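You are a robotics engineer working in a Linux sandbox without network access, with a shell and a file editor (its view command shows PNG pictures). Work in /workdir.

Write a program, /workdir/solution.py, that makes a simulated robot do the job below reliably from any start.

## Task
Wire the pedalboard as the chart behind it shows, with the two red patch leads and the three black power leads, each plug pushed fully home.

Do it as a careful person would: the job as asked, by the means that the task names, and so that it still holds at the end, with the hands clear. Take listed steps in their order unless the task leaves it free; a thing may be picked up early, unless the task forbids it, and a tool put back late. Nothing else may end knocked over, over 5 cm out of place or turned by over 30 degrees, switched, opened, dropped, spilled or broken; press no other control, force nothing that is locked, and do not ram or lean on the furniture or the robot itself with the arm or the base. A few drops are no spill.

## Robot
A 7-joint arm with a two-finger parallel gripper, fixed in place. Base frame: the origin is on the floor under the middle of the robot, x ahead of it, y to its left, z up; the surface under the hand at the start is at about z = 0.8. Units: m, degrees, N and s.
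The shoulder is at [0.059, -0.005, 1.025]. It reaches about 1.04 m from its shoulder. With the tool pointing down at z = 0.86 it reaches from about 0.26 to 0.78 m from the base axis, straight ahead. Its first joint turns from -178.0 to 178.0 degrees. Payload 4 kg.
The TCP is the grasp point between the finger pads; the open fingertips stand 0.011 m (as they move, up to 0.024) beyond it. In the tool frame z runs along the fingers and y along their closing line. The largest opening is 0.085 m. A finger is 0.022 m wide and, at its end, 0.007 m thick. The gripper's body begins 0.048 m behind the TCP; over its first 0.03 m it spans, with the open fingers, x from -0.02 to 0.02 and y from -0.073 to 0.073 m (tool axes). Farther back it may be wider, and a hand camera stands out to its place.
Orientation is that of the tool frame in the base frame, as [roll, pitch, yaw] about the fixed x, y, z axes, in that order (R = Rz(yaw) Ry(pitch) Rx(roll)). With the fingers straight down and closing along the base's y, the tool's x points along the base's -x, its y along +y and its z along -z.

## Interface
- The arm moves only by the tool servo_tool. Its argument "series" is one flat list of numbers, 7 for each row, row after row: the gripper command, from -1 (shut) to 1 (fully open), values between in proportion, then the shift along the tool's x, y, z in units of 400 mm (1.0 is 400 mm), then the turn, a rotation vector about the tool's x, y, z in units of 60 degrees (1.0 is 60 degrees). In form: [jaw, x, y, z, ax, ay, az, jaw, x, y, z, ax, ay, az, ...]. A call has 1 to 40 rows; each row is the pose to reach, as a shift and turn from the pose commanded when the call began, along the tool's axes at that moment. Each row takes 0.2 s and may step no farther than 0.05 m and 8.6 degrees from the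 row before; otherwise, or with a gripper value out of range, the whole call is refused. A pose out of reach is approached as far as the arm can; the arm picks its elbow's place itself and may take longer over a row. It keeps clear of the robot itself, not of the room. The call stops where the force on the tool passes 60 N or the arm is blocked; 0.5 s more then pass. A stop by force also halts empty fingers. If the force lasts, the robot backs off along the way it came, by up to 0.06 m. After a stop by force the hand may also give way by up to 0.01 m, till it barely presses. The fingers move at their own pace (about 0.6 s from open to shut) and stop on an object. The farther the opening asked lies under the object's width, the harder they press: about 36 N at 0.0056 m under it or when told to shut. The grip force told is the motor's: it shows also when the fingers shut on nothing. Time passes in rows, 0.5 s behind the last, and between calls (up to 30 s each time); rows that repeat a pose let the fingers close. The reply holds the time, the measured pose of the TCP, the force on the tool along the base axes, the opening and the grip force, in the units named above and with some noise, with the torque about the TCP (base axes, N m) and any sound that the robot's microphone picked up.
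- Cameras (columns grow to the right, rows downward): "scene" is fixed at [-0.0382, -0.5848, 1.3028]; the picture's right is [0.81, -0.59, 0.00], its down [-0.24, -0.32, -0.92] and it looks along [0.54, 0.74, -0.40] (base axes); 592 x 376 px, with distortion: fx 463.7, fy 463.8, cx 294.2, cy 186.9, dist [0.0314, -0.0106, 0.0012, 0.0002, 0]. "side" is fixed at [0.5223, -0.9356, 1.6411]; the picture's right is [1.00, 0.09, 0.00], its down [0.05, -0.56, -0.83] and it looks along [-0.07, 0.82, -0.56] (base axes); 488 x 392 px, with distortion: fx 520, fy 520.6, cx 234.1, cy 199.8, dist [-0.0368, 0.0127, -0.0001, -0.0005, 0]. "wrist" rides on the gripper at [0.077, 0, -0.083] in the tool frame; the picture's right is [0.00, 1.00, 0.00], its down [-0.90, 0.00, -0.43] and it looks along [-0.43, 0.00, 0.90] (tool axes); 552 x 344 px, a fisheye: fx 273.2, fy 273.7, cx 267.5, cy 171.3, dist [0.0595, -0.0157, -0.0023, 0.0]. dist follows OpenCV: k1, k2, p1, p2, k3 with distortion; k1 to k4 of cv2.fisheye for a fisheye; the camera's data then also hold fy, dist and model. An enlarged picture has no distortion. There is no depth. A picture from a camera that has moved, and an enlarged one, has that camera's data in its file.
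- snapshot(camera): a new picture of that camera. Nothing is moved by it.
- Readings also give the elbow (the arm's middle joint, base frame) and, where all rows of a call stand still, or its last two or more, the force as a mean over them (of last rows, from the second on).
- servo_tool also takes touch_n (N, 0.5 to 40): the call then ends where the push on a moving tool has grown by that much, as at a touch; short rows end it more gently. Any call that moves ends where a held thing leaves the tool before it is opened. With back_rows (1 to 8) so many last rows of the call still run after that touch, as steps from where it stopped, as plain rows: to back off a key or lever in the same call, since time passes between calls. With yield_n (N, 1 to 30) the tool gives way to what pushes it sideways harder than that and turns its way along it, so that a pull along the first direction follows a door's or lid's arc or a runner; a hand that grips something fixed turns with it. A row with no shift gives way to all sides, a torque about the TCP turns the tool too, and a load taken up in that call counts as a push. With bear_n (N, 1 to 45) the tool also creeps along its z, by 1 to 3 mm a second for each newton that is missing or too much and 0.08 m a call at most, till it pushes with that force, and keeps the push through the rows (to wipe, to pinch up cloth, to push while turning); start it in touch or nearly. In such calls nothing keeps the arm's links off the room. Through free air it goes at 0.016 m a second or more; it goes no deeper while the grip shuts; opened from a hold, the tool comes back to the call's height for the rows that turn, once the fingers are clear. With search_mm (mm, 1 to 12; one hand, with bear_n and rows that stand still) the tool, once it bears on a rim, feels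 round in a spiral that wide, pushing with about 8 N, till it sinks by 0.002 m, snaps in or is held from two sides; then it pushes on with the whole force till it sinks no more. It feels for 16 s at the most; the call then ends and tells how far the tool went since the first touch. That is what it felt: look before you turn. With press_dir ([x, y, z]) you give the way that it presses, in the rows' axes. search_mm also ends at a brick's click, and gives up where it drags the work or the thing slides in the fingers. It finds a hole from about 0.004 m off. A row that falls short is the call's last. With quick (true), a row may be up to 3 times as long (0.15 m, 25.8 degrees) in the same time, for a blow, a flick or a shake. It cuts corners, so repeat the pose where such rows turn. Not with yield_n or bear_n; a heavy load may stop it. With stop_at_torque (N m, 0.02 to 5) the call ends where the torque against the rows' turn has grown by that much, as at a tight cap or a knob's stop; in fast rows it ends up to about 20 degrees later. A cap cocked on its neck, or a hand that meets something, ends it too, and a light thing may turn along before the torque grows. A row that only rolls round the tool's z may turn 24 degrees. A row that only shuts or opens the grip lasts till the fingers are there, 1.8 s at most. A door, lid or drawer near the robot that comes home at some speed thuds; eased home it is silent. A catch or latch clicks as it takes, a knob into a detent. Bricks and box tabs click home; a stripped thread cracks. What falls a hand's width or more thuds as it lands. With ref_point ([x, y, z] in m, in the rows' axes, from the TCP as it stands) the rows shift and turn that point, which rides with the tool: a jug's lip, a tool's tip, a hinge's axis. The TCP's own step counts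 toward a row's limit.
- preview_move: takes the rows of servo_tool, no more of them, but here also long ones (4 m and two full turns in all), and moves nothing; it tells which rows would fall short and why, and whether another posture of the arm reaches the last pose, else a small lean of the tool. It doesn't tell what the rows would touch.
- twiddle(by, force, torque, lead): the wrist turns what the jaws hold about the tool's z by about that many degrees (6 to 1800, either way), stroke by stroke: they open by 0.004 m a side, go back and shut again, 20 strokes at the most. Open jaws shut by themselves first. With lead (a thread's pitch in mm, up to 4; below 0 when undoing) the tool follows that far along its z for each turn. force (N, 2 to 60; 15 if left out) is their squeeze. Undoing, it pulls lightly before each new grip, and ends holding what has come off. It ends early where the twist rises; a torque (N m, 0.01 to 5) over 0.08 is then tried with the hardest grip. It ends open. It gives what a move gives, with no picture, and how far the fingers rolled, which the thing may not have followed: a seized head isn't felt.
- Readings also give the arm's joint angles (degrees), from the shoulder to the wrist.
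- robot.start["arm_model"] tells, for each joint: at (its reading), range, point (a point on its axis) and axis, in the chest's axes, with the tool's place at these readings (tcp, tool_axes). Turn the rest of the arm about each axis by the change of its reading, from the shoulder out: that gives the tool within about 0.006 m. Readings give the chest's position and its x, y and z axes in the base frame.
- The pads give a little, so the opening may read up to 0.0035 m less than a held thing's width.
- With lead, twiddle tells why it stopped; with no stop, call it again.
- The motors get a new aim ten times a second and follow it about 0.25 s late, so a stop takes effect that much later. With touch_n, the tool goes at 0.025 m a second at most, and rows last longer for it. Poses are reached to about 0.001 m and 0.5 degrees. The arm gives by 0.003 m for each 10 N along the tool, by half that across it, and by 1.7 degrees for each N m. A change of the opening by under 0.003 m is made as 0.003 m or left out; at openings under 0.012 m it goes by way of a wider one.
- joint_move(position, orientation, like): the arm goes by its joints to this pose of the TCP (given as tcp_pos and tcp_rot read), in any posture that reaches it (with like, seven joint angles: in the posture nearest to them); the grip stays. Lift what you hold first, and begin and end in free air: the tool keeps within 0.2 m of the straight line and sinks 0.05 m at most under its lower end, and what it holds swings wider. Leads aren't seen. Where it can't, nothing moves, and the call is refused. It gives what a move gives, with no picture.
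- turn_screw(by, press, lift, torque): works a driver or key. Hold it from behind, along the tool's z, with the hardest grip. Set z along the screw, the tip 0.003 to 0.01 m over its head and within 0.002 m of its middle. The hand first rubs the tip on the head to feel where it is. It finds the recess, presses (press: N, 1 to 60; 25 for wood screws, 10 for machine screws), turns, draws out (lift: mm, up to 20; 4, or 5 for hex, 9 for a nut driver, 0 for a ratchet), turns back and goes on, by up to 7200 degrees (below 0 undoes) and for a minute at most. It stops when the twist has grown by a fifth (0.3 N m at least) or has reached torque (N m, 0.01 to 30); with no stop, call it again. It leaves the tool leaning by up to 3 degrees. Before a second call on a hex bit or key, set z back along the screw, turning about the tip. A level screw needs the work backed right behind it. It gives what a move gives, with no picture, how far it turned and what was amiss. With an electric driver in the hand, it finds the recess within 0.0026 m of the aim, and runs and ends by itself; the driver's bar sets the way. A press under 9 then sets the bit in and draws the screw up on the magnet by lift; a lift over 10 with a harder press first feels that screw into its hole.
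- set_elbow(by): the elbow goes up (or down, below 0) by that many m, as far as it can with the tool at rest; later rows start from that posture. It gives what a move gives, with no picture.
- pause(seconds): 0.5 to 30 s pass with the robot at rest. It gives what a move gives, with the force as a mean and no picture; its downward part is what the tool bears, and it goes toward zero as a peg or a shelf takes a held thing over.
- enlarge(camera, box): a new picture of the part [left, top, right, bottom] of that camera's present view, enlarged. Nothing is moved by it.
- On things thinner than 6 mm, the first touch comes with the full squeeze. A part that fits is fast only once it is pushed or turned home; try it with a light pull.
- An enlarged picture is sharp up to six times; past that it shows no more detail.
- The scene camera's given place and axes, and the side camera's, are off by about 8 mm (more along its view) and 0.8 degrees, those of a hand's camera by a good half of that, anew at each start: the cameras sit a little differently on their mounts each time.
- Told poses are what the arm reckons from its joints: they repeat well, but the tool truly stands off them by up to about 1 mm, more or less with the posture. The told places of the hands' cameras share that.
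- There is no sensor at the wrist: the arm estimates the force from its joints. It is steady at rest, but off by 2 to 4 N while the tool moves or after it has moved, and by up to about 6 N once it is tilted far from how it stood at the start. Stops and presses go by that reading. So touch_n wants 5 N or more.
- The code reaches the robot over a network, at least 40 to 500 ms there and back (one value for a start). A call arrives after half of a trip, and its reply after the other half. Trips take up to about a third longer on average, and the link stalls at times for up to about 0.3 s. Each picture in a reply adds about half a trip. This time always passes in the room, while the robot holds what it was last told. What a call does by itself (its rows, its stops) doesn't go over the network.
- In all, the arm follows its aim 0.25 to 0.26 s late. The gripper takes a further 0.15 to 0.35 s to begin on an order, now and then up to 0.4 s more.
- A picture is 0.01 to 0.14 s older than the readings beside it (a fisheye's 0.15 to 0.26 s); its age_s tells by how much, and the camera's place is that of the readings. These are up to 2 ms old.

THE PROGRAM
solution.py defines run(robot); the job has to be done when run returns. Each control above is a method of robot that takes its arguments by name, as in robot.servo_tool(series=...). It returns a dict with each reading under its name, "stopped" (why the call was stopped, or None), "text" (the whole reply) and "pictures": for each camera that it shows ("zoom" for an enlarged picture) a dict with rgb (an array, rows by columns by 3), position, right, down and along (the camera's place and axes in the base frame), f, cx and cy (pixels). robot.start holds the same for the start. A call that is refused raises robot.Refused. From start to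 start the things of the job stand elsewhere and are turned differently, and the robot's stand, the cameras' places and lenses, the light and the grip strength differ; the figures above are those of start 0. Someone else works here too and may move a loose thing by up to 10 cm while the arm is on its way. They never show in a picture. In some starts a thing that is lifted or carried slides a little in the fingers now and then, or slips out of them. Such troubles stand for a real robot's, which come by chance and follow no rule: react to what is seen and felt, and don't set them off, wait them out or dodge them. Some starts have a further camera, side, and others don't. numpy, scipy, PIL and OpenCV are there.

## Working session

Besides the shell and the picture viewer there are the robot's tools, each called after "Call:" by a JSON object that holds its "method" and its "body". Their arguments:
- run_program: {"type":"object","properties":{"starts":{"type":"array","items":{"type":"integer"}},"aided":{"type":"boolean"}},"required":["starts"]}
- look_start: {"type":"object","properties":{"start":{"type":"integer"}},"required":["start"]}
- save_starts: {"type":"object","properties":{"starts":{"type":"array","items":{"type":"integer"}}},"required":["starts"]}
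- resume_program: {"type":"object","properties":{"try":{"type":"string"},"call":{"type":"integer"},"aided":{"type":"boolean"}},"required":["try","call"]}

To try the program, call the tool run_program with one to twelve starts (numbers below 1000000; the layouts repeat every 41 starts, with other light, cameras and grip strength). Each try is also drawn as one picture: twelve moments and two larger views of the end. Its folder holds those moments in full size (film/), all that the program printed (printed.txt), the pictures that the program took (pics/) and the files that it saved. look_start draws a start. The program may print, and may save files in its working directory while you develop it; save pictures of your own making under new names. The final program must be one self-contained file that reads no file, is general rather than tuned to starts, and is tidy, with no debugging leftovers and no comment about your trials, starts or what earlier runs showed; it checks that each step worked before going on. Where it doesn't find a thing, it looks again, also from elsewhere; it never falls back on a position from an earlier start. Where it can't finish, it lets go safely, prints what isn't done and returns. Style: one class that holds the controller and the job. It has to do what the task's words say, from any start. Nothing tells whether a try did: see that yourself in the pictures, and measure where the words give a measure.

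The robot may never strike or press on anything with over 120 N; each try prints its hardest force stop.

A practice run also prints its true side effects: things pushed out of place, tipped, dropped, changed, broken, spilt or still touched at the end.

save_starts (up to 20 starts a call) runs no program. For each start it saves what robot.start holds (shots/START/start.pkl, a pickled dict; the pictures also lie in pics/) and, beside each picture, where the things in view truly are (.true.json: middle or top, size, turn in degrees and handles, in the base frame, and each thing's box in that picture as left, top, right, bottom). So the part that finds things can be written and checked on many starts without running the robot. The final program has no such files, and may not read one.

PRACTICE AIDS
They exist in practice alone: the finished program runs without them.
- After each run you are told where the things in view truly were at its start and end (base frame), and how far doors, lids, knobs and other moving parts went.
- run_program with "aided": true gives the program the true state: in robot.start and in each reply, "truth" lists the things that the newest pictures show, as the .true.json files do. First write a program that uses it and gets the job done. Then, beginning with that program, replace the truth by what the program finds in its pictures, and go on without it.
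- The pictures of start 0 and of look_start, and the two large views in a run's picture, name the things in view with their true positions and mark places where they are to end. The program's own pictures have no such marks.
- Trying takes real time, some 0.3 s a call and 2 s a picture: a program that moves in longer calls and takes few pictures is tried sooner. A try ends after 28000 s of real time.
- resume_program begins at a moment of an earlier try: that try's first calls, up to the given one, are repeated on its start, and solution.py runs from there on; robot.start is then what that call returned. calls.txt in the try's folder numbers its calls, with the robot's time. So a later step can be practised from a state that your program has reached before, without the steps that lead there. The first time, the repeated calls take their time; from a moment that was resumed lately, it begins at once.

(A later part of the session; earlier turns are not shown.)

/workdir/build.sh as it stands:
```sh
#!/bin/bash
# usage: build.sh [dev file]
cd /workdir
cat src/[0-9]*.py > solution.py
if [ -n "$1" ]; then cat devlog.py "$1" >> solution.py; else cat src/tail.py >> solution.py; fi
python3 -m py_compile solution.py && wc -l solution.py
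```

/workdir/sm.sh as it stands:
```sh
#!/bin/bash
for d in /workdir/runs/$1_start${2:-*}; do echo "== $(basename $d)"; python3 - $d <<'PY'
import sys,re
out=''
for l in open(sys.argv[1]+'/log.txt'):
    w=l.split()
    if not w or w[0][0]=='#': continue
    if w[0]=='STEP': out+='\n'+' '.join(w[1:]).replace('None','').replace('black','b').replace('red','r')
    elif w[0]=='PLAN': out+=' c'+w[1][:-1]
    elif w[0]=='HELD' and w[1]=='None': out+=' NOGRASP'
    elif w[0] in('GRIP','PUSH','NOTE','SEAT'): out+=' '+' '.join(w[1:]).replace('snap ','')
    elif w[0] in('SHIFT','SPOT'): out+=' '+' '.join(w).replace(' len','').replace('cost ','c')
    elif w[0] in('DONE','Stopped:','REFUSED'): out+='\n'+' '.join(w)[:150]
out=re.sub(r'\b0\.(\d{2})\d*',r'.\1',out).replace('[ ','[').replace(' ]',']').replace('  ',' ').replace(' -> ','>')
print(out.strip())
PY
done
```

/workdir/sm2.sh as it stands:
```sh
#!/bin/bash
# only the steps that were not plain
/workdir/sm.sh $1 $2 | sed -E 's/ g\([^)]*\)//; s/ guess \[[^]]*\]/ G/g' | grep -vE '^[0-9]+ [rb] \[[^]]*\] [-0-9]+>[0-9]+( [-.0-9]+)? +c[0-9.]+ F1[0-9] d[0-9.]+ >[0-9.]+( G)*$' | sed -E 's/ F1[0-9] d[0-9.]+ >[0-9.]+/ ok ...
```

Call:
{"method": "run_program", "body": {"starts": [214,213,212,244,232,240,238,216,242,205,208,226]}}

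```text
start 214: the program ran to its end; ended at 1681 s after 684 calls; force stops 0; side effects: none; picture: runs/051_start214/film.png
truly, at the start (base frame, m): red patch lead middle [0.477, 0.253, 0.803]; patch plug middle [0.446, 0.137, 0.807], turned 96.0 degrees; patch plug middle [0.494, 0.135, 0.807], turned 166.0 degrees; red patch lead middle [0.521, -0.097, 0.803]; patch plug middle [0.463, 0.008, 0.807], turned -179.0 degrees; patch plug middle [0.509, 0.022, 0.807], turned 174.0 degrees; black power lead middle [0.367, 0.361, 0.802]; power plug middle [0.364, 0.249, 0.805], turned 15.0 degrees; power plug middle [0.411, 0.258, 0.805], turned 24.0 degrees; black power lead middle [0.407, -0.05, 0.802]; power plug middle [0.37, 0.055, 0.805], turned 176.0 degrees; power plug middle [0.418, 0.061, 0.805], turned 72.0 degrees; black power lead middle [0.419, -0.216, 0.802]; power plug middle [0.416, -0.105, 0.806], turned -117.0 degrees; power plug middle [0.463, -0.114, 0.805], turned 27.0 degrees; pedalboard middle [0.609, -0.047, 0.845], turned -89.0 degrees
truly, at the end (base frame, m): red patch lead middle [0.468, 0.026, 0.854]; patch plug middle [0.542, 0.057, 0.849], turned -102.0 degrees; patch plug middle [0.54, 0.119, 0.849], turned 92.0 degrees; red patch lead middle [0.446, -0.112, 0.826]; patch plug middle [0.543, -0.005, 0.849], turned -60.0 degrees; patch plug middle [0.55, -0.218, 0.849], turned 89.0 degrees; black power lead middle [0.488, 0.027, 0.845]; power plug middle [0.538, -0.077, 0.849], turned 93.0 degrees; power plug middle [0.532, 0.15, 0.849], turned -92.0 degrees; black power lead middle [0.488, -0.13, 0.85]; power plug middle [0.543, -0.249, 0.849], turned -89.0 degrees; power plug middle [0.54, -0.147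, 0.849], turned -157.0 degrees; black power lead middle [0.437, -0.046, 0.821]; power plug middle [0.535, 0.025, 0.849], turned -80.0 degrees; power plug middle [0.539, -0.112, 0.849], turned 60.0 degrees; pedalboard middle [0.61, -0.047, 0.845], turned -88.0 degrees

start 213: the program ran to its end; ended at 1050 s after 476 calls; force stops 0; side effects: none; picture: runs/051_start213/film.png
truly, at the start (base frame, m): red patch lead middle [0.149, 0.579, 0.803]; patch plug middle [0.21, 0.474, 0.807], turned -169.0 degrees; patch plug middle [0.241, 0.51, 0.807], turned -138.0 degrees; red patch lead middle [0.466, 0.268, 0.803]; patch plug middle [0.359, 0.324, 0.807], turned -136.0 degrees; patch plug middle [0.39, 0.358, 0.807], turned -145.0 degrees; black power lead middle [0.067, 0.614, 0.802]; power plug middle [0.09, 0.505, 0.805], turned 173.0 degrees; power plug middle [0.134, 0.525, 0.805], turned -177.0 degrees; black power lead middle [0.385, 0.258, 0.802]; power plug middle [0.282, 0.286, 0.805], turned -125.0 degrees; power plug middle [0.294, 0.334, 0.805], turned 63.0 degrees; black power lead middle [0.463, 0.168, 0.803]; power plug middle [0.351, 0.213, 0.805], turned -133.0 degrees; power plug middle [0.407, 0.26, 0.806], turned -78.0 degrees; pedalboard middle [0.431, 0.481, 0.845], turned -47.0 degrees
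truly, at the end (base frame, m): red patch lead middle [0.2, 0.47, 0.826]; patch plug middle [0.312, 0.515, 0.849], turned -70.0 degrees; patch plug middle [0.269, 0.561, 0.849], turned 136.0 degrees; red patch lead middle [0.355, 0.322, 0.829]; patch plug middle [0.355, 0.47, 0.849], turned -45.0 degrees; patch plug middle [0.5, 0.314, 0.849], turned 131.0 degrees; black power lead middle [0.254, 0.431, 0.835]; power plug middle [0.398, 0.413, 0.849], turned -122.0 degrees; power plug middle [0.243, 0.579, 0.849], turned 135.0 degrees; black power lead middle [0.31, 0.361, 0.825]; power plug middle [0.328, 0.487, 0.849], turned 132.0 degrees; power plug middle [0.422, 0.387, 0.849], turned 134.0 degrees; black power lead middle [0.403, 0.255, 0.826]; power plug middle [0.446, 0.361, 0.849], turned 134.0 degrees; power plug middle [0.516, 0.286, 0.849], turned 114.0 degrees; pedalboard middle [0.432, 0.482, 0.845], turned -47.0 degrees

start 212: the program ran to its end; ended at 869 s after 406 calls; force stops 0; side effects: none; picture: runs/051_start212/film.png
truly, at the start (base frame, m): red patch lead middle [0.341, 0.458, 0.803]; patch plug middle [0.374, 0.343, 0.807], turned 30.0 degrees; patch plug middle [0.416, 0.365, 0.807], turned -161.0 degrees; red patch lead middle [0.544, 0.098, 0.803]; patch plug middle [0.484, 0.203, 0.807], turned 176.0 degrees; patch plug middle [0.53, 0.215, 0.807], turned 48.0 degrees; black power lead middle [0.165, 0.5, 0.802]; power plug middle [0.172, 0.389, 0.805], turned -176.0 degrees; power plug middle [0.218, 0.402, 0.805], turned 141.0 degrees; black power lead middle [0.429, 0.128, 0.802]; power plug middle [0.373, 0.224, 0.805], turned -173.0 degrees; power plug middle [0.419, 0.239, 0.805], turned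 31.0 degrees; black power lead middle [0.524, 0.008, 0.802]; power plug middle [0.456, 0.097, 0.806], turned -16.0 degrees; power plug middle [0.499, 0.118, 0.805], turned 30.0 degrees
truly, at the end (base frame, m): red patch lead middle [0.309, 0.363, 0.829]; patch plug middle [0.41, 0.423, 0.849], turned 142.0 degrees; patch plug middle [0.365, 0.467, 0.849], turned 138.0 degrees; red patch lead middle [0.462, 0.233, 0.83]; patch plug middle [0.455, 0.38, 0.849], turned -37.0 degrees; patch plug middle [0.608, 0.232, 0.849], turned 132.0 degrees; black power lead middle [0.356, 0.34, 0.828]; power plug middle [0.501, 0.325, 0.849], turned -47.0 degrees; power plug middle [0.338, 0.484, 0.849], turned 134.0 degrees; black power lead middle [0.422, 0.267, 0.832]; power plug middle [0.428, 0.397, 0.849], turned -27.0 degrees; power plug middle [0.526, 0.301, 0.849], turned 138.0 degrees; black power lead middle [0.516, 0.164, 0.826]; power plug middle [0.552, 0.277, 0.849], turned -41.0 degrees; power plug middle [0.625, 0.205, 0.849], turned -25.0 degrees; pedalboard middle [0.532, 0.396, 0.845], turned -44.0 degrees

start 244: the program ran to its end; ended at 1367 s after 644 calls; force stops 0; side effects: none; picture: runs/051_start244/film.png
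truly, at the start (base frame, m): red patch lead middle [0.304, 0.486, 0.803]; patch plug middle [0.331, 0.37, 0.807], turned 27.0 degrees; patch plug middle [0.375, 0.391, 0.807], turned 26.0 degrees; red patch lead middle [0.531, 0.238, 0.803]; patch plug middle [0.423, 0.289, 0.807], turned -144.0 degrees; patch plug middle [0.452, 0.328, 0.807], turned -157.0 degrees; black power lead middle [0.069, 0.527, 0.802]; power plug middle [0.144, 0.444, 0.805], turned 57.0 degrees; power plug middle [0.172, 0.483, 0.805], turned 62.0 degrees; black power lead middle [0.4, 0.226, 0.802]; power plug middle [0.292, 0.254, 0.805], turned -125.0 degrees; power plug middle [0.313, 0.297, 0.805], turned 86.0 degrees; black power lead middle [0.541, 0.07, 0.802]; power plug middle [0.45, 0.135, 0.805], turned -147.0 degrees; power plug middle [0.485, 0.167, 0.805], turned 66.0 degrees; pedalboard middle [0.528, 0.392, 0.845], turned -47.0 degrees
truly, at the end (base frame, m): red patch lead middle [0.297, 0.375, 0.83]; patch plug middle [0.408, 0.422, 0.849], turned -50.0 degrees; patch plug middle [0.364, 0.468, 0.849], turned 136.0 degrees; red patch lead middle [0.451, 0.232, 0.827]; patch plug middle [0.451, 0.377, 0.849], turned -36.0 degrees; patch plug middle [0.597, 0.223, 0.849], turned 131.0 degrees; black power lead middle [0.355, 0.344, 0.835]; power plug middle [0.494, 0.321, 0.849], turned -47.0 degrees; power plug middle [0.338, 0.485, 0.849], turned 141.0 degrees; black power lead middle [0.399, 0.278, 0.826]; power plug middle [0.424, 0.395, 0.849], turned 123.0 degrees; power plug middle [0.519, 0.295, 0.849], turned 133.0 degrees; black power lead middle [0.52, 0.154, 0.83]; power plug middle [0.543, 0.27, 0.849], turned 126.0 degrees; power plug middle [0.614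, 0.195, 0.848], turned -52.0 degrees; pedalboard middle [0.528, 0.39, 0.845], turned -46.0 degrees

start 232: the program ran to its end; ended at 1313 s after 500 calls; force stops 0; side effects: none; picture: runs/051_start232/film.png
truly, at the start (base frame, m): red patch lead middle [0.298, 0.455, 0.804]; patch plug middle [0.382, 0.37, 0.807], turned -128.0 degrees; patch plug middle [0.408, 0.408, 0.807], turned -131.0 degrees; red patch lead middle [0.646, 0.19, 0.803]; patch plug middle [0.534, 0.23, 0.807], turned -135.0 degrees; patch plug middle [0.558, 0.271, 0.807], turned -138.0 degrees; black power lead middle [0.196, 0.503, 0.802]; power plug middle [0.263, 0.414, 0.805], turned -153.0 degrees; power plug middle [0.294, 0.45, 0.805], turned 64.0 degrees; black power lead middle [0.488, 0.208, 0.802]; power plug middle [0.388, 0.257, 0.805], turned -141.0 degrees; power plug middle [0.418, 0.295, 0.805], turned 73.0 degrees; black power lead middle [0.628, 0.113, 0.802]; power plug middle [0.517, 0.122, 0.805], turned -117.0 degrees; power plug middle [0.532, 0.169, 0.806], turned -54.0 degrees; pedalboard middle [0.55, 0.42, 0.845], turned -46.0 degrees
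truly, at the end (base frame, m): red patch lead middle [0.327, 0.392, 0.826]; patch plug middle [0.43, 0.45, 0.849], turned -53.0 degrees; patch plug middle [0.386, 0.495, 0.849], turned 137.0 degrees; red patch lead middle [0.475, 0.259, 0.83]; patch plug middle [0.473, 0.406, 0.849], turned 108.0 degrees; patch plug middle [0.622, 0.254, 0.849], turned 132.0 degrees; black power lead middle [0.371, 0.367, 0.834]; power plug middle [0.518, 0.35, 0.849], turned -50.0 degrees; power plug middle [0.359, 0.512, 0.849], turned -51.0 degrees; black power lead middle [0.421, 0.303, 0.824]; power plug middle [0.446, 0.423, 0.849], turned -36.0 degrees; power plug middle [0.542, 0.325, 0.849], turned 99.0 degrees; black power lead middle [0.527, 0.204, 0.821]; power plug middle [0.567, 0.299, 0.849], turned -41.0 degrees; power plug middle [0.638, 0.226, 0.849], turned -19.0 degrees; pedalboard middle [0.55, 0.42, 0.845], turned -46.0 degrees

start 240: the program ran to its end; ended at 1079 s after 478 calls; force stops 0; side effects: none; picture: runs/051_start240/film.png
truly, at the start (base frame, m): red patch lead middle [0.412, 0.199, 0.803]; patch plug middle [0.455, 0.088, 0.807], turned 131.0 degrees; patch plug middle [0.495, 0.114, 0.807], turned -159.0 degrees; red patch lead middle [0.416, -0.134, 0.804]; patch plug middle [0.442, -0.017, 0.807], turned -23.0 degrees; patch plug middle [0.486, -0.037, 0.807], turned -22.0 degrees; black power lead middle [0.41, 0.395, 0.802]; power plug middle [0.379, 0.287, 0.805], turned 25.0 degrees; power plug middle [0.426, 0.284, 0.805], turned 166.0 degrees; black power lead middle [0.384, -0.019, 0.802]; power plug middle [0.341, 0.078, 0.805], turned -166.0 degrees; power plug middle [0.386, 0.095, 0.805],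 turned 43.0 degrees; black power lead middle [0.409, -0.25, 0.804]; power plug middle [0.364, -0.146, 0.807], turned -20.0 degrees; power plug middle [0.414, -0.14, 0.807], turned -84.0 degrees; pedalboard middle [0.606, 0.093, 0.845], turned -91.0 degrees
truly, at the end (base frame, m): red patch lead middle [0.429, 0.233, 0.826]; patch plug middle [0.543, 0.2, 0.849], turned -93.0 degrees; patch plug middle [0.544, 0.263, 0.849], turned 95.0 degrees; red patch lead middle [0.439, 0.032, 0.831]; patch plug middle [0.541, 0.138, 0.849], turned -88.0 degrees; patch plug middle [0.538, -0.075, 0.849], turned 86.0 degrees; black power lead middle [0.443, 0.183, 0.832]; power plug middle [0.533, 0.067, 0.849], turned -150.0 degrees; power plug middle [0.537, 0.294, 0.848], turned 98.0 degrees; black power lead middle [0.456, 0.081, 0.823]; power plug middle [0.535, 0.169, 0.849], turned 91.0 degrees; power plug middle [0.532, 0.032, 0.848], turned 112.0 degrees; black power lead middle [0.407, 0.209, 0.809]; power plug middle [0.522, 0.195, 0.806], turned 74.0 degrees; power plug middle [0.43, 0.309, 0.806], turned 145.0 degrees; pedalboard middle [0.606, 0.093, 0.845], turned -91.0 degrees

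start 238: the program ran to its end; ended at 1458 s after 665 calls; force stops 0; side effects: none; picture: runs/051_start238/film.png
truly, at the start (base frame, m): red patch lead middle [0.257, 0.498, 0.803]; patch plug middle [0.315, 0.394, 0.807], turned 140.0 degrees; patch plug middle [0.351, 0.425, 0.807], turned -150.0 degrees; red patch lead middle [0.468, 0.255, 0.803]; patch plug middle [0.374, 0.33, 0.807], turned -156.0 degrees; patch plug middle [0.411, 0.36, 0.807], turned -163.0 degrees; black power lead middle [0.048, 0.512, 0.802]; power plug middle [0.12, 0.426, 0.805], turned -139.0 degrees; power plug middle [0.149, 0.464, 0.805], turned 80.0 degrees; black power lead middle [0.374, 0.268, 0.802]; power plug middle [0.273, 0.298, 0.805], turned -116.0 degrees; power plug middle [0.288, 0.344, 0.805], turned 83.0 degrees; black power lead middle [0.518, 0.109, 0.802]; power plug middle [0.409, 0.134, 0.805], turned -125.0 degrees; power plug middle [0.429, 0.177, 0.805], turned 77.0 degrees
truly, at the end (base frame, m): red patch lead middle [0.211, 0.469, 0.827]; patch plug middle [0.316, 0.524, 0.849], turned -166.0 degrees; patch plug middle [0.273, 0.57, 0.849], turned 138.0 degrees; red patch lead middle [0.357, 0.333, 0.828]; patch plug middle [0.359, 0.479, 0.849], turned 113.0 degrees; patch plug middle [0.504, 0.323, 0.849], turned 131.0 degrees; black power lead middle [0.264, 0.439, 0.836]; power plug middle [0.402, 0.422, 0.849], turned -52.0 degrees; power plug middle [0.247, 0.588, 0.849], turned -53.0 degrees; black power lead middle [0.298, 0.384, 0.826]; power plug middle [0.332, 0.496, 0.849], turned -37.0 degrees; power plug middle [0.426, 0.396, 0.849], turned -39.0 degrees; black power lead middle [0.407, 0.262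, 0.825]; power plug middle [0.45, 0.37, 0.849], turned 119.0 degrees; power plug middle [0.52, 0.296, 0.849], turned 128.0 degrees; pedalboard middle [0.436, 0.491, 0.845], turned -47.0 degrees
truly, parts that move: left low cupboard door turns from 0 (shut) to 108 (open) degrees: 0 at the start, 0 to 0 on the way, 0 at the end

start 216: the program ran to its end; ended at 1603 s after 597 calls; force stops 0; side effects: none; picture: runs/051_start216/film.png
truly, at the start (base frame, m): red patch lead middle [0.202, 0.563, 0.803]; patch plug middle [0.288, 0.48, 0.807], turned 157.0 degrees; patch plug middle [0.314, 0.521, 0.807], turned -133.0 degrees; red patch lead middle [0.587, 0.213, 0.803]; patch plug middle [0.482, 0.27, 0.807], turned -147.0 degrees; patch plug middle [0.513, 0.307, 0.807], turned -154.0 degrees; black power lead middle [0.109, 0.54, 0.802]; power plug middle [0.176, 0.45, 0.805], turned -141.0 degrees; power plug middle [0.207, 0.487, 0.805], turned 77.0 degrees; black power lead middle [0.406, 0.262, 0.802]; power plug middle [0.329, 0.325, 0.805], turned -156.0 degrees; power plug middle [0.37, 0.351, 0.805], turned 44.0 degrees; black power lead middle [0.535, 0.139, 0.802]; power plug middle [0.434, 0.186, 0.805], turned 55.0 degrees; power plug middle [0.464, 0.225, 0.806], turned 148.0 degrees; pedalboard middle [0.504, 0.472, 0.845], turned -45.0 degrees
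truly, at the end (base frame, m): red patch lead middle [0.282, 0.441, 0.826]; patch plug middle [0.383, 0.5, 0.849], turned -113.0 degrees; patch plug middle [0.338, 0.545, 0.849], turned 138.0 degrees; red patch lead middle [0.431, 0.311, 0.828]; patch plug middle [0.427, 0.457, 0.849], turned -21.0 degrees; patch plug middle [0.578, 0.307, 0.849], turned 133.0 degrees; black power lead middle [0.329, 0.423, 0.835]; power plug middle [0.473, 0.401, 0.849], turned -47.0 degrees; power plug middle [0.311, 0.561, 0.849], turned -133.0 degrees; black power lead middle [0.39, 0.354, 0.823]; power plug middle [0.4, 0.473, 0.849], turned -27.0 degrees; power plug middle [0.497, 0.377, 0.849], turned 99.0 degrees; black power lead middle [0.486, 0.241, 0.826]; power plug middle [0.523, 0.352, 0.849], turned -37.0 degrees; power plug middle [0.595, 0.28, 0.849], turned 16.0 degrees; pedalboard middle [0.504, 0.472, 0.845], turned -45.0 degrees

start 242: the program ran to its end; ended at 1043 s after 446 calls; force stops 0; side effects: none; picture: runs/051_start242/film.png
truly, at the start (base frame, m): red patch lead middle [0.308, 0.492, 0.803]; patch plug middle [0.362, 0.385, 0.807], turned 138.0 degrees; patch plug middle [0.399, 0.415, 0.807], turned -152.0 degrees; red patch lead middle [0.529, 0.211, 0.804]; patch plug middle [0.458, 0.308, 0.807], turned 27.0 degrees; patch plug middle [0.502, 0.326, 0.807], turned 26.0 degrees; black power lead middle [0.098, 0.525, 0.802]; power plug middle [0.17, 0.439, 0.805], turned -138.0 degrees; power plug middle [0.199, 0.477, 0.805], turned 148.0 degrees; black power lead middle [0.427, 0.247, 0.802]; power plug middle [0.325, 0.292, 0.805], turned -135.0 degrees; power plug middle [0.353, 0.33, 0.805], turned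 78.0 degrees; black power lead middle [0.565, 0.133, 0.803]; power plug middle [0.456, 0.166, 0.805], turned -125.0 degrees; power plug middle [0.473, 0.178, 0.806], turned -24.0 degrees; pedalboard middle [0.486, 0.498, 0.845], turned -42.0 degrees
truly, at the end (base frame, m): red patch lead middle [0.299, 0.442, 0.833]; patch plug middle [0.364, 0.52, 0.849], turned 134.0 degrees; patch plug middle [0.317, 0.562, 0.849], turned 139.0 degrees; red patch lead middle [0.423, 0.334, 0.825]; patch plug middle [0.41, 0.479, 0.849], turned -38.0 degrees; patch plug middle [0.569, 0.337, 0.849], turned 128.0 degrees; black power lead middle [0.366, 0.371, 0.825]; power plug middle [0.484, 0.403, 0.849], turned -53.0 degrees; power plug middle [0.382, 0.494, 0.849], turned 143.0 degrees; black power lead middle [0.317, 0.432, 0.826]; power plug middle [0.289, 0.577, 0.849], turned 122.0 degrees; power plug middle [0.458, 0.426, 0.849], turned 136.0 degrees; black power lead middle [0.484, 0.274, 0.828]; power plug middle [0.587, 0.311, 0.849], turned -34.0 degrees; power plug middle [0.511, 0.379, 0.849], turned 138.0 degrees; pedalboard middle [0.486, 0.498, 0.845], turned -42.0 degrees

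start 205: the program ran to its end; ended at 1047 s after 448 calls; force stops 0; side effects: none; picture: runs/051_start205/film.png
truly, at the start (base frame, m): red patch lead middle [0.482, 0.27, 0.803]; patch plug middle [0.47, 0.152, 0.807], turned 105.0 degrees; patch plug middle [0.518, 0.156, 0.807], turned 175.0 degrees; red patch lead middle [0.461, -0.103, 0.804]; patch plug middle [0.438, 0.015, 0.807], turned 178.0 degrees; patch plug middle [0.486, 0.014, 0.807], turned 179.0 degrees; black power lead middle [0.339, 0.38, 0.802]; power plug middle [0.338, 0.268, 0.805], turned -179.0 degrees; power plug middle [0.384, 0.278, 0.805], turned 107.0 degrees; black power lead middle [0.404, 0.05, 0.802]; power plug middle [0.378, 0.157, 0.805], turned 176.0 degrees; power plug middle [0.426, 0.16, 0.805], turned 14.0 degrees; black power lead middle [0.43, -0.216, 0.802]; power plug middle [0.414, -0.105, 0.805], turned 166.0 degrees; power plug middle [0.462, -0.109, 0.805], turned 5.0 degrees
truly, at the end (base frame, m): red patch lead middle [0.443, 0.191, 0.826]; patch plug middle [0.556, 0.16, 0.849], turned -109.0 degrees; patch plug middle [0.557, 0.223, 0.849], turned 92.0 degrees; red patch lead middle [0.454, -0.008, 0.826]; patch plug middle [0.555, 0.098, 0.849], turned -88.0 degrees; patch plug middle [0.553, -0.115, 0.849], turned 83.0 degrees; black power lead middle [0.456, 0.143, 0.833]; power plug middle [0.547, 0.027, 0.849], turned -95.0 degrees; power plug middle [0.55, 0.254, 0.849], turned -104.0 degrees; black power lead middle [0.448, 0.071, 0.826]; power plug middle [0.549, 0.129, 0.849], turned -64.0 degrees; power plug middle [0.547, -0.009, 0.849], turned 89.0 degrees; black power lead middle [0.443, -0.101, 0.826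]; power plug middle [0.547, -0.044, 0.849], turned -33.0 degrees; power plug middle [0.546, -0.146, 0.849], turned 85.0 degrees; pedalboard middle [0.62, 0.053, 0.845], turned -91.0 degrees

start 208: the program ran to its end; ended at 1038 s after 428 calls; force stops 0; side effects: none; picture: runs/051_start208/film.png
truly, at the start (base frame, m): red patch lead middle [0.523, 0.232, 0.803]; patch plug middle [0.443, 0.143, 0.807], turned 70.0 degrees; patch plug middle [0.485, 0.119, 0.807], turned 139.0 degrees; red patch lead middle [0.48, -0.091, 0.804]; patch plug middle [0.437, 0.018, 0.807], turned -168.0 degrees; patch plug middle [0.483, 0.03, 0.807], turned -169.0 degrees; black power lead middle [0.429, 0.357, 0.802]; power plug middle [0.348, 0.28, 0.805], turned 136.0 degrees; power plug middle [0.388, 0.253, 0.805], turned -4.0 degrees; black power lead middle [0.312, -0.026, 0.801]; power plug middle [0.342, 0.081, 0.805], turned -28.0 degrees; power plug middle [0.384, 0.059, 0.805], turned -27.0 degrees; black power lead middle [0.447, -0.243, 0.802]; power plug middle [0.419, -0.135, 0.805], turned 169.0 degrees; power plug middle [0.467, -0.133, 0.805], turned 172.0 degrees; pedalboard middle [0.601, 0.066, 0.845], turned -89.0 degrees
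truly, at the end (base frame, m): red patch lead middle [0.42, 0.199, 0.826]; patch plug middle [0.535, 0.171, 0.849], turned -122.0 degrees; patch plug middle [0.533, 0.234, 0.849], turned 94.0 degrees; red patch lead middle [0.437, 0.003, 0.829]; patch plug middle [0.536, 0.108, 0.849], turned 88.0 degrees; patch plug middle [0.54, -0.104, 0.849], turned 88.0 degrees; black power lead middle [0.435, 0.147, 0.834]; power plug middle [0.53, 0.037, 0.849], turned 115.0 degrees; power plug middle [0.525, 0.265, 0.848], turned 96.0 degrees; black power lead middle [0.427, 0.066, 0.826]; power plug middle [0.528, 0.139, 0.849], turned -84.0 degrees; power plug middle [0.531, 0.002, 0.849], turned -81.0 degrees; black power lead middle [0.428, -0.084, 0.825]; power plug middle [0.531, -0.033, 0.849], turned 86.0 degrees; power plug middle [0.533, -0.135, 0.849], turned 74.0 degrees; pedalboard middle [0.602, 0.066, 0.845], turned -89.0 degrees

start 226: the program ran to its end; ended at 992 s after 401 calls; force stops 0; side effects: none; picture: runs/051_start226/film.png
truly, at the start (base frame, m): red patch lead middle [0.225, 0.52, 0.803]; patch plug middle [0.278, 0.413, 0.807], turned 138.0 degrees; patch plug middle [0.316, 0.443, 0.807], turned -152.0 degrees; red patch lead middle [0.494, 0.243, 0.803]; patch plug middle [0.403, 0.32, 0.807], turned -155.0 degrees; patch plug middle [0.44, 0.35, 0.807], turned -170.0 degrees; black power lead middle [0.032, 0.603, 0.802]; power plug middle [0.096, 0.511, 0.805], turned 58.0 degrees; power plug middle [0.128, 0.546, 0.805], turned -143.0 degrees; black power lead middle [0.34, 0.313, 0.802]; power plug middle [0.231, 0.334, 0.805], turned -117.0 degrees; power plug middle [0.248, 0.379, 0.805], turned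 81.0 degrees; black power lead middle [0.446, 0.111, 0.802]; power plug middle [0.369, 0.193, 0.805], turned -158.0 degrees; power plug middle [0.411, 0.218, 0.805], turned 52.0 degrees
truly, at the end (base frame, m): red patch lead middle [0.21, 0.464, 0.826]; patch plug middle [0.312, 0.524, 0.849], turned -47.0 degrees; patch plug middle [0.267, 0.567, 0.849], turned 140.0 degrees; red patch lead middle [0.362, 0.335, 0.829]; patch plug middle [0.357, 0.48, 0.849], turned 31.0 degrees; patch plug middle [0.509, 0.332, 0.849], turned 134.0 degrees; black power lead middle [0.258, 0.437, 0.834]; power plug middle [0.403, 0.426, 0.849], turned 154.0 degrees; power plug middle [0.239, 0.584, 0.849], turned 139.0 degrees; black power lead middle [0.306, 0.377, 0.824]; power plug middle [0.329, 0.497, 0.849], turned -34.0 degrees; power plug middle [0.428, 0.401, 0.849], turned 72.0 degrees; black power lead middle [0.418, 0.265, 0.826]; power plug middle [0.453, 0.377, 0.849], turned -38.0 degrees; power plug middle [0.527, 0.306, 0.849], turned 14.0 degrees; pedalboard middle [0.433, 0.497, 0.845], turned -44.0 degrees
```

```bash
cd /workdir; ./sm2.sh 051 2>&1 | cut -c1-420 | head -80
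```

```text
== 051_start205
2 r [-.12 .03] 52>5 c0.6 DRAW ok
3 WAY [-.13 .10] SHIFT .20 back .23 RISESTOP
7 b [-.04 .01] -3>7 c1.4 RISESTOP NOGRASP SPOT [-.08 -.07] -43 SHIFT .04 back .09 RISESTOP
12 b [-.06 -.16] 159>10 nomeasure
13 b [-.05 -.16] -18>10 c2.3 SPOT [-.08 -.22] -39 SHIFT .07 back .10 RISESTOP
DONE 10 448
== 051_start208
1 r [-.08 .08] -121>3 .28 c0.0 DRAWn ok
8 b [-.06 -.18] -26>10 c1.0 SPOT [-.08 -.22] -40 SHIFT .03 back .02 RISESTOP
10 b [-.14 .18] -120>1 c0.0 nose SPOT [-.13 .22] -100 SHIFT .01 back .02 RISESTOP moved [1.4 -2.2 0.7] located [-0.8 2.4 -0.7]
DONE 10 428
== 051_start212
3 r [-.08 .08] -108>3 .28 c0.0 DRAWn ok G
6 b [-.19 -.15] 80>8 nomeasure G
7 b [-.19 -.09] 80>8 c0.0 DRAW ok
8 b [-.18 -.14] -111>4 nomeasure
10 b [-.10 -.03] -41>7 c0.0 DRAW ok
12 b [-.14 .19] 76>1 c0.0 DRAW ok
DONE 10 406
== 051_start213
2 r [-.13 .24] 51>2 c2.9 SPOT [-.19 .30] 86 SHIFT .01 back .02 RISESTOP
7 b [-.10 -.17] -33>10 c0.0 SPOT [-.16 -.22] -67 SHIFT .03 back .02 RISESTOP
8 b [-.14 -.23] -45>10 nomeasure SPOT [-.15 -.28] -72 SHIFT .03 back .02 RISESTOP
9 b [-.15 -.26] -70>10 c1.4 ok RISESTOP
10 b [-.23 -.13] 127>4 nomeasure
11 b [-.23 -.12] 127>4 nomeasure SPOT [-.18 .02] 127 SHIFT .01 back .02 RISESTOP
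13 b [-.11 -.03] -23>7 c0.1 DRAW ok
DONE 10 476
== 051_start214
1 r [-.08 .05] 106>5 -.13 c0.0 DRAWn ok
2 r [-.12 -.11] -50>9 c0.8 SPOT [-.19 -.12] -85 SHIFT .03 back .09 RISESTOP
3 r [-.18 -.12] -83>9 c0.0 ok located [1. -0.2 0.2]
4 WAY [-.12 .11] SHIFT .04 back .02 RISESTOP nopinch
5 WAY [-.17 .12] SHIFT .07 back .02 RISESTOP nopinch
6 WAY [-.12 .11] SHIFT .12 back .17 RISESTOP nopinch
9 b [-.16 -.00] 55>8 c1.2 SPOT [-.19 .21] 55 SHIFT .04 back .02 RISESTOP
11 b [-.12 -.01] -65>7 nomeasure
12 b [-.12 -.03] 55>7 nomeasure SPOT [-.08 -.07] -43 SHIFT .08 back .10 RISESTOP
13 b [-.12 -.03] -47>7 c0.0 DRAWn nolineup
14 b [-.06 -.07] -27>7 c0.1 DRAW ok G
16 b [-.02 .18] 13>6 c13.5 nose SPOT [-.17 .07] -75 SHIFT .15 back .19 RISESTOP
17 b [-.03 .16] -16>6 c12.4 SPOT [-.08 -.03] -57 SHIFT .06 back .08 RISESTOP nopinch G
18 b [-.03 .16] -16>6 c12.8 SPOT [-.08 -.09] -62 SHIFT .11 back .13 RISESTOP nopinch G
19 b [-.03 .16] -14>6 c12.7 SPOT [-.08 -.02] -56 SHIFT .09 back .12 RISESTOP nopinch G
20 b [-.03 .16] -11>6 c12.4 SPOT [-.08 -.03] -57 SHIFT .13 back .10 RISESTOP G
21 b [-.08 .22] 69>6 c0.0 DRAW ok
22 b [-.12 .12] 83>8 c0.9 SPOT [-.13 .24] 83 SHIFT .09 back .13 RISESTOP nopinch
24 b [-.12 .12] 84>8 c1.0 DRAWne ok
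25 b [-.15 .18] 79>10 c0.0 DRAW ok
DONE 10 684
== 051_start216
2 r [-.15 .29] 62>2 c0.8 SPOT [-.08 .31] 53 SHIFT .02 back .09 RISESTOP nopinch
3 r [-.16 .29] 76>2 c1.6 SPOT [-.08 .31] 54 SHIFT .09 back .02 RISESTOP
12 b [-0.1 .10] -48>6 c1.9 nose SPOT [-.18 .06] -79 SHIFT .09 back .13 RISESTOP
13 b [-.19 .15] 98>6 c1.8 SPOT [-.19 .01] -86 SHIFT .05 back .02 RISESTOP
14 b [-.17 .09] 80>6 c0.0 nose SPOT [-.19 .05] -85 SHIFT .04 back .03 RISESTOP
15 b [-.19 .14] 109>6 c2.1 RISESTOP NOGRASP SPOT [-.18 0.] -82 SHIFT .08 back .02 RISESTOP
16 b [-.16 .10] 95>6 c0.5 nose RISESTOP NOGRASP SPOT [-.18 .06] -79 SHIFT .04 back .04 RISESTOP nopinch
17 b [-.16 .09] 95>6 nomeasure SPOT [-.19 .03] -86 SHIFT .08 back .03 RISESTOP
18 b [-.16 .12] 76>6 c2.6 RISESTOP NOGRASP SPOT [-.08 -.04] -58 SHIFT .04 back .06 RISESTOP
19 b [-.09 .04] 87>6 c0.8 DRAW ok
DONE 10 597
== 051_start226
2 r [-.14 .02] -50>3 c2.7 SPOT [-.08 -.00] -49 SHIFT .03 back .02 RISESTOP nopinch
3 r [-.15 .02] -73>3 c2.1 SPOT [-.08 0.] -48 SHIFT .05 back .02 RISESTOP
DONE 10 401
== 051_start232
2 r [-.13 .26] 50>2 c1.0 SPOT [-.19 .28] 86 SHIFT .05 back .09 RISESTOP
6 WAY [-.03 -.12] SHIFT .18 back .02 RISESTOP
10 r [-.16 -.19] -63>9 c1.3 SPOT [-.08 -.16] -54 SHIFT .01 back .02 RISESTOP
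11 r [-.11 -.16] -68>9 c0.9 SPOT [-.09 -.12] -49 SHIFT .07 back .09 RISESTOP
12 r [-.09 -.13] -57>9 c0.0 SPOT [-.13 -.21] -72 SHIFT .04 back .09 RISESTOP
13 r [-.13 -.16] -72>9 c0.7 DRAWne ok
14 b [-.17 .12] -84>6 c1.3 nose SPOT [-.19 .08] -84 SHIFT .03 back .08 RISESTOP
DONE 10 500
== 051_start238
1 WAY [-.16 .17] SHIFT .17 back .02 RISESTOP
3 r [-.14 .26] 67>2 c1.1 SPOT [-0.1 .28] 53 SHIFT .07 back .09 RISESTOP
6 r [-.14 -.10] -59>9 c1.2 SPOT [-.19 -.14] -86 SHIFT .01 back .02 RISESTOP
```

```bash
cd /workdir; tail -n 60 runs/051_start240/printed.txt | cut -c1-260
```

```text
(no output)
```

```bash
cd /workdir; ls runs/051_start240 | head -30; ls runs/051_start240 | wc -l; cat sm2.sh lg.sh; ./sm2.sh 051 2>&1 | sed -n '/start238/,$p' | cut -c1-300
```

```text
calls.txt
film
film.png
grips.pkl
log.txt
pics
printed.txt
seats.pkl
solution.py
state.pkl
v01.png
v02.png
v03.png
v04.png
v05.png
v06.png
v07.png
v08.png
v09.png
v10.png
v11.png
v12.png
v13.png
v14.png
v15.png
view01.pkl
view02.pkl
view03.pkl
view04.pkl
view05.pkl
40
#!/bin/bash
# only the steps that were not plain
/workdir/sm.sh $1 $2 | sed -E 's/ g\([^)]*\)//; s/ guess \[[^]]*\]/ G/g' | grep -vE '^[0-9]+ [rb] \[[^]]*\] [-0-9]+>[0-9]+( [-.0-9]+)? +c[0-9.]+ F1[0-9] d[0-9.]+ >[0-9.]+( G)*$' | sed -E 's/ F1[0-9] d[0-9.]+ >[0-9.]+/ ok/' | cut -c1-170
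#!/bin/bash
# lg.sh RUN_START from_step to_step
awk -v a="$2" -v b="$3" '/^PLUGS /{k=$2} k>=a&&k<=b' runs/${1/_/_start}/log.txt | grep -v "enlarge\|snapshot\|^COL\|^PLUGS" | sed -E 's/ t[0-9.]+ / /; s/q=\[[^]]*\]//; s/\b0\.([0-9]{3})[0-9]*/.\1/g; s/ +/ /g; s/rot=\[([^,]*), ([^,]*), ([^]]*)\]/r\3/; s/.touch_n.: /T/; s/servo/s/; s/the push on the tool grew by/push/' | cut -c1-${4:-135}
== 051_start238
1 WAY [-.16 .17] SHIFT .17 back .02 RISESTOP
3 r [-.14 .26] 67>2 c1.1 SPOT [-0.1 .28] 53 SHIFT .07 back .09 RISESTOP
6 r [-.14 -.10] -59>9 c1.2 SPOT [-.19 -.14] -86 SHIFT .01 back .02 RISESTOP
7 r [-.18 -.13] -89>9 c1.7 SPOT [-.08 -.21] -59 SHIFT .13 back .02 RISESTOP
8 r [-.09 -.15] -59>9 c0.9 DRAW ok
10 b [-.11 -.02] -42>7 c2.0 nose SPOT [-.08 -.07] -43 SHIFT .01 back .06 RISESTOP
15 b [-.17 .14] 89>1 nomeasure
16 b [-.17 .14] 88>1 nomeasure SPOT [-.11 .22] 64 SHIFT .01 back .07 RISESTOP
17 b [-.11 .09] 79>1 nomeasure SPOT [-.15 .06] 53 SHIFT .01 back .03 held RISESTOP 4:1.0 RESEAT 4 FAIL d9.1 located [-0.2 0.6 -0.]
18 b [-.12 .09] -106>1 c2.5 nose SPOT [-.08 .23] 59 SHIFT .04 back .06 held RISESTOP
19 b [-.09 .14] -71>1 c0.4 SPOT [-.14 .22] 72 SHIFT .07 back .12 held RISESTOP
20 b [-.12 .10] -69>1 c0.5 nose SPOT [-.19 .20] 87 SHIFT .03 back .05 held RISESTOP
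21 b [-.15 .14] -10>1 c0.4 DRAWne ok 2:1.0 RESEAT 2 FAIL d31.0 located [0.2 -0.1 -0.]
DONE 10 665
== 051_start240
4 r [-.14 -.18] -61>9 c3.0 nose SPOT [-.08 -.21] -59 SHIFT .08 back .09 RISESTOP
5 r [-.10 -.17] -71>9 c0.0 nose SPOT [-.08 -.14] -51 SHIFT .04 back .04 RISESTOP
7 b [-.18 -.09] 109>10 c1.0 SPOT [-.18 .02] 109 SHIFT .04 back .02 RISESTOP
8 WAY [-.04 -.18] SHIFT .22 back .22 RISESTOP nopinch
9 b [-.18 -.00] 125>4 c0.9 DRAWn ok
10 b [-.08 -.00] -84>7 c1.3 SPOT [-.08 -.07] -43 SHIFT .07 back .12 RISESTOP
11 b [-.09 .01] -90>7 c1.1 nose RISESTOP NOGRASP SPOT [-.19 -.06] -84 SHIFT .10 back .10 held RISESTOP
12 b [-.17 .11] -7>7 nomeasure SPOT [-.15 .25] 69 SHIFT .01 back .05 RISESTOP
13 b [-.11 .03] -114>7 c0.1 DRAWn ok G
14 b [-.19 .22] -102>6 c0.0 DRAW ok
15 b [-.15 .20] 59>1 c0.0 DRAW ok
REFUSED joint_move it found no way there; nothing moved
REFUSED joint_move it found no way there; nothing moved
Stopped: the arm could not take its working posture.
DONE 8 476
== 051_start242
4 r [-.20 -.19] -174>9 SPOT [-.08 -.12] -47 SHIFT .06 back .12 RISESTOP nopinch
9 b [-.14 -.01] -37>6 c0.9 nose SPOT [-.19 .07] -84 SHIFT .06 back .10 RISESTOP
11 b [-.23 -.20] -164>10 SPOT [-.19 -.19] 140 SHIFT .01 back .02 RISESTOP
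12 b [-.20 -.28] -147>8 c0.0 DRAW ok
13 b [-.17 -.03] 78>10 c0.0 nose SPOT [-.18 .08] 84 SHIFT .01 back .03 RISESTOP
DONE 10 446
== 051_start244
1 r [-.09 .12] -108>3 .28 c0.0 DRAWn carryfail .01 True [-.09 .14 .17] held RISESTOP moved [-0.5 -5. 1.1] located [-1.6 0.4 -0.2]
2 r [-.09 .09] -107>3 .28 c0.0 DRAWn carryfail .01 True [-.09 .13 .15] held RISESTOP
4 r [-.14 -.11] -72>9 c1.3 SPOT [-.08 -.21] -59 SHIFT .01 back .02 RISESTOP
6 r [-.04 .11] -104>2 -.01 c0.7 DRAWn carryfail .01 True [-.04 .13 .08] RISESTOP moved [0. -2.8 1.] located [-1. 0.5 -0.4]
7 WAY [-.15 .09] SHIFT .12 back .16 RISESTOP
8 r [-.11 .09] -112>3 .28 c0.0 DRAWn ok located [1.2 1.9 -0.5]
9 r [-.15 .24] 72>2 c0.0 ok located [1.9 2.4 -0.6]
11 b [-.03 .05] 16>7 nomeasure
12 b [-.03 .05] 16>7 nomeasure SPOT [-.08 -.07] -44 SHIFT .06 back .02 RISESTOP
13 b [-0.1 .02] 53>7 nomeasure SPOT [-.08 -.05] -39 SHIFT .06 back .02 RISESTOP
16 b [-.03 .15] 1>6 c10.8 SPOT [-.19 .08] -84 SHIFT .06 back .02 RISESTOP
17 b [-.12 .03] -7>6 c0.1 DRAW ok
19 b [-.03 -.13] 1>10 c10.3 SPOT [-.08 -.22] -39 SHIFT .08 back .12 RISESTOP
DONE 10 644
```

```bash
cd /workdir; tail -n 32 runs/051_start240/log.txt | grep -v "enlarge\|snapshot" | cut -c1-260; grep -c REFUSED runs/0[345]*/log.txt | grep -v ":0"
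```

```text
NOTE DRAW
  #454 t1027.2 servo2 {'touch_n': 7.0} b=[-0.1574  0.2018  0.0318] rot=[180.0, -8.7, -121.7] F=[0.6, 0.8, 0.1] op=0.0106 q=[  11   54  -59   94 -133  -71  -25]  
  #455 t1028.1 servo2 {'touch_n': 7.0} b=[-0.1574  0.2017  0.0316] rot=[180.0, -8.7, -121.7] F=[0.6, 0.8, 0.0] op=0.0106 q=[  11   54  -59   94 -133  -71  -25]  
  #456 t1031.2 servo7 {'touch_n': 7.0} b=[-0.1563  0.2018  0.09  ] rot=[179.8, 24.8, -121.8] F=[-0.1, 0.3, -2.1] op=0.0106 q=[ -11   36  -66  123 -116  -29  -40]  
  #457 t1033.7 servo6 {'touch_n': 7.0} b=[-0.1568  0.2016  0.1298] rot=[179.8, 40.0, -121.6] F=[0.4, -0.3, -1.4] op=0.0106 q=[   9   15  -24  134 -110   12  -45]  
  #458 t1038.7 servo12 {'touch_n': 7.0} b=[-0.0988  0.254   0.1997] rot=[-179.9, 44.9, -121.5] F=[0.0, -1.6, -1.9] op=0.0106 q=[ 10  15 -25 120 -67  14 -92]  
  #459 t1041.2 servo7 {'touch_n': 7.0} b=[-0.0986  0.2542  0.2002] rot=[-179.8, 0.0, -121.8] F=[0.5, -1.4, -0.7] op=0.0106 q=[  50   32   15   73   -8   77 -158]  
  #460 t1045.5 servo11 {'touch_n': 7.0} b=[-0.0832  0.1999  0.1295] rot=[180.0, 0.0, 179.3] F=[-1.2, 0.2, -0.4] op=0.0106 q=[  76   52   80   87  -51   84 -175]  
  #461 t1048.9 servo14 {'touch_n': 10} b=[-0.0827  0.1995  0.0698] rot=[-180.0, 0.1, 178.8] F=[-0.4, 1.4, 0.9] op=0.0106 q=[  75   56   76   92  -56   77 -172]  
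  #462 t1050.5 servo5  b=[-0.0828  0.1996  0.0699] rot=[-180.0, 0.1, 178.8] F=[-0.5, 1.4, 0.9] op=0.0106 q=[  75   56   76   92  -56   77 -172]  {'mean force': [-0.47, 1.39, 0.87]}
  #464 t1053.4 servo9 {'touch_n': 10} b=[-0.0466  0.1985  0.0692] rot=[180.0, -0.6, 178.9] F=[-2.3, 0.7, -0.7] op=0.0106 q=[  69   58   74   85  -56   80 -173]  
  #465 t1055.0 servo5  b=[-0.0465  0.1985  0.0692] rot=[180.0, -0.6, 178.9] F=[-2.3, 0.7, -0.8] op=0.0106 q=[  69   58   74   85  -56   80 -173]  {'mean force': [-2.28, 0.71, -0.81]}
HOLE [-0.5  0.7 -0.2]
  #467 t1056.6 servo5  b=[-0.0327  0.1991  0.0695] rot=[-180.0, -1.2, 178.9] F=[-1.1, 0.2, -0.6] op=0.0106 q=[  66   59   73   81  -56   82 -174]  {'mean force': [-0.98, 0.27, -0.53]}
  #468 t1058.7 servo8 {'touch_n': 5} b=[-0.0227  0.1993  0.0691] rot=[-180.0, -1.1, 178.9] F=[-0.9, -0.1, -1.7] op=0.0106 q=[  65   59   72   79  -56   82 -174] stopped in row 7: the force on the tool changed by as much as was asked; the commanded pose now lie
  #469 t1060.7 servo7 {'bear_n': 10, 'press_dir': [-0.9998152391113179, 0.0009727254500639548, -0.019197433317427424], 'ref_point': [-0.0262970001900546, 0.0008999999999999992, 0.020166795180688205]} b=[-0.0207  0.1994  0.0693] rot=[-179.9, -1.5, 178.8] F=[-9.
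  #470 t1062.6 servo7 {'bear_n': 13, 'press_dir': [-0.9996536323325432, 0.002672360167228894, -0.026181555635396064], 'ref_point': [-0.0262970001900546, 0.0008999999999999992, 0.020166795180688205]} b=[-0.0166  0.1993  0.0695] rot=[-179.8, -2.0, 179.1] F=[-12.
PUSH F13 d9.0
  #471 t1064.1 servo4 {'bear_n': 15, 'press_dir': [-0.9993876589587978, -0.002639736491205254, -0.03489038423563931], 'ref_point': [-0.0262970001900546, 0.0008999999999999992, 0.020166795180688205]} b=[-0.0167  0.1993  0.0694] rot=[180.0, -1.7, 179.0] F=[-11.7
PUSH >9.0
  #472 t1065.6 servo5 {'bear_n': 2, 'press_dir': [-0.9995595617925636, -0.0007726035716689338, -0.029666235230977424], 'ref_point': [-0.0262970001900546, 0.0008999999999999992, 0.020166795180688205]} b=[-0.017   0.1993  0.0692] rot=[180.0, -1.0, 178.9] F=[-1.8
  #473 t1067.0 servo2  b=[-0.0155  0.1996  0.0692] rot=[180.0, -1.0, 178.9] F=[0.6, 0.8, -1.1] op=0.0198 q=[  65   64   80   78  -62   88 -172]  {'mean force': [-0.25, 0.61, -0.94]}
  #474 t1075.0 servo37 {'touch_n': 7.0} b=[-0.0144  0.1995  0.2401] rot=[180.0, -1.0, 178.9] F=[-0.2, -0.2, -0.5] op=0.0198 q=[  61   62  104   58  -71  116 -176]  
  #475 t1077.5 servo10  b=[-0.1191 -0.0005  0.309 ] rot=[-179.9, 3.8, 179.2] F=[1.6, 1.5, -1.2] op=0.0851 q=[  73   43  116   90  -42  104 -145]  {'mean force': [1.45, 1.13, -1.11]}
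  REFUSED joint_move it found no way there; nothing moved
  REFUSED joint_move it found no way there; nothing moved
Stopped: the arm could not take its working posture.
  #476 t1078.6 servo2  b=[-0.119  -0.0004  0.309 ] rot=[-179.9, 3.8, 179.2] F=[1.5, 1.6, -1.2] op=0.0851 q=[  73   43  116   90  -42  104 -145]  {'mean force': [1.54, 1.51, -1.2]}
Not done: the black lead from POWER 3 to ECHO 9V.
DONE 8 476
runs/051_start240/log.txt:2
```

```bash
cd /workdir; cat devlog.py | head -60; cat mkres.py
```

```text
import pickle, time, builtins
LOG=open('log.txt','w')
def say(*a): builtins.print(*a); print(*a)
def print(*a): builtins.print(*a,file=LOG,flush=True)
np.set_printoptions(precision=4, suppress=True, linewidth=220)
SKIP=('time','tcp_pos','tcp_rot','force','moment','opening','gripper_force','joint angles','elbow','stopped','text','truth','pictures','chest position','chest axes','arm_model',"joints allow a turn about the tool's z of")
class Logged:
    def __init__(s, robot):
        s.r=robot; s.start=robot.start; s.Refused=robot.Refused; s.n=0; s.npic=0; s.job=None; s.truth=robot.start.get('truth')
    def __getattr__(s, name):
        f=getattr(s.r,name)
        def g(**kw):
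            try: r=f(**kw)
            except s.Refused as e:
                print('  REFUSED',name,e); raise
            s.n+=1
            if r.get('truth'): s.truth=r['truth']
            if r.get('pictures'):
                s.npic+=1; print(f'  #{s.n} {name} {kw}',s.job.to_board(r['tcp_pos']) if 'tcp_pos' in r and s.job.board is not None else list(r),r.get('tcp_rot'))
            else:
                j=s.job; p=np.array(r['tcp_pos'])
                b=j.to_board(p) if j is not None and j.board is not None else p
                o={k:v for k,v in kw.items() if k not in('series','position','orientation','like')}
                print(f"  #{s.n} t{r['time']} {name[:5]}{len(kw.get('series',[]))//7} {o or ''} b={b} rot={r['tcp_rot']} F={r['force']} op={r['opening']} q={np.round(r['joint angles']).astype(int)}",r['stopped'] or '',{k:v for k,v in r.items() if k not in SKIP} or '')
            return r
        return g
def dump(name,obj): pickle.dump(obj,open(name+'.pkl','wb'))
def true_board(log):
    t=log.truth; t=t['things'] if isinstance(t,dict) else t
    for x in t or []:
        if x['name']=='pedalboard': return x
def truth_plugs(log,j):
    t=log.truth or []; t=t['things'] if isinstance(t,dict) else t
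    return [(x['name'][:5],np.array(x['centre']),x['tilt']) for x in t if 'plug' in x['name']]
def nearest_truth(log,j,c):
    T=truth_plugs(log,j)
    return min(T,key=lambda t:np.linalg.norm(t[1]-c)) if T else ('none',np.zeros(3),0)
def plug_err(log,j,p):
    c=j.along_plug(p,0.035 if p.colour=='red' else 0.022); t=nearest_truth(log,j,c); e=c-t[1]
    return (np.array([e@j.direction(p.heading),e@j.direction(p.heading+90),e[2]])*1000).round(1),t[2]
def setup(robot):
    log=Logged(robot); j=PedalboardWiring(log); log.job=j
    j.board=j.board_by_colour(robot.start['pictures']['scene'])
    j.turn_wrist_over()
    j.take_working_posture(j.overview_pose())
    j.board=j.board_by_colour(j.snapshot())
    ok=j.calibrate(); print('CAL',ok,list(j.board),list(j.wrist_error))
    return log,j
def draw(j,view,plugs):
    im=np.dstack([1-view.mask['black']-view.mask['red']]*2+[1-view.mask['black']]); im=(np.clip(im,0,1)*200+55).astype(np.uint8).copy()
    for p in plugs:
        a,b=j.view_pixels(view,[j.along_plug(p,0),p.middle]).round().astype(int)
        cv2.line(im,tuple(map(int,a)),tuple(map(int,b)),(0,200,0),1); cv2.circle(im,tuple(map(int,b)),2,(0,255,255),-1)
        cv2.putText(im,'%.2f'%p.score,(int(b[0])-10,int(b[1])-10),0,0.45,(200,0,0),1)
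        if getattr(p,'cable',None) is not None:
            px=j.view_pixels(view,p.cable); cv2.polylines(im,[px.round().astype(np.int32)],False,(255,200,0),1)
            m=px[len(px)//2] if len(px)%2 else (px[len(px)//2]+px[len(px)//2-1])/2
    return im
def inhand(log,j,colour):
# mkres.py 023_10 8 [extra.py] : builds solution.py that resumes at survey k of that run
import sys,pickle,base64,re,os,zlib,numpy as np
r,k=sys.argv[1],int(sys.argv[2]); d='runs/'+r.replace('_','_start')
V=pickle.load(open(d+'/view%02d.pkl'%k,'rb'))
if os.path.exists(d+'/state.pkl'): S=pickle.load(open(d+'/state.pkl','rb'))
else:
    st=pickle.load(open('shots/%s/start.pkl'%r.split('_')[1],'rb')); G=pickle.load(open(d+'/grips.pkl','rb'))[0]
    for p in st['pictures'].values(): p['rgb']=np.zeros_like(p['rgb'])
    st.pop('truth',None); S=dict(start=st,err=G['wrist'][2])
S.update(board=V['board'],filled=V['filled'],chart=V['chart'])
n=0
for l in open(d+'/log.txt'):
    m=re.match(r'\s+#(\d+) t',l)
    if m: n=int(m[1])
    if l.startswith('PLUGS %d '%k): break
open('tmp/res.py','w').write(open('d5.py').read()+'''
import base64,zlib
def resumed(robot):
    S=pickle.loads(zlib.decompress(base64.b64decode(%r)))
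    log=Logged(robot); now=robot.start; log.start=S['start']; j=Dev(log); log.job=j; j.grips=[]; j.seats=[]
    j.board,j.filled,j.chart,j.wrist_error=S['board'],S['filled'],S['chart'],S['err']
    j.pose[3]=j.board[2]; j.note(now); j.aim=j.pose; j.prepare=lambda:None; j.save_state()
    return log,j
def run(robot):
    log,j=resumed(robot); j.do_job(); print('DONE',len(j.filled),log.n)
'''%base64.b64encode(zlib.compress(pickle.dumps(S))).decode()+(open(sys.argv[3]).read() if len(sys.argv)>3 else ''))
os.system('./build.sh tmp/res.py'); print('call',n)
```

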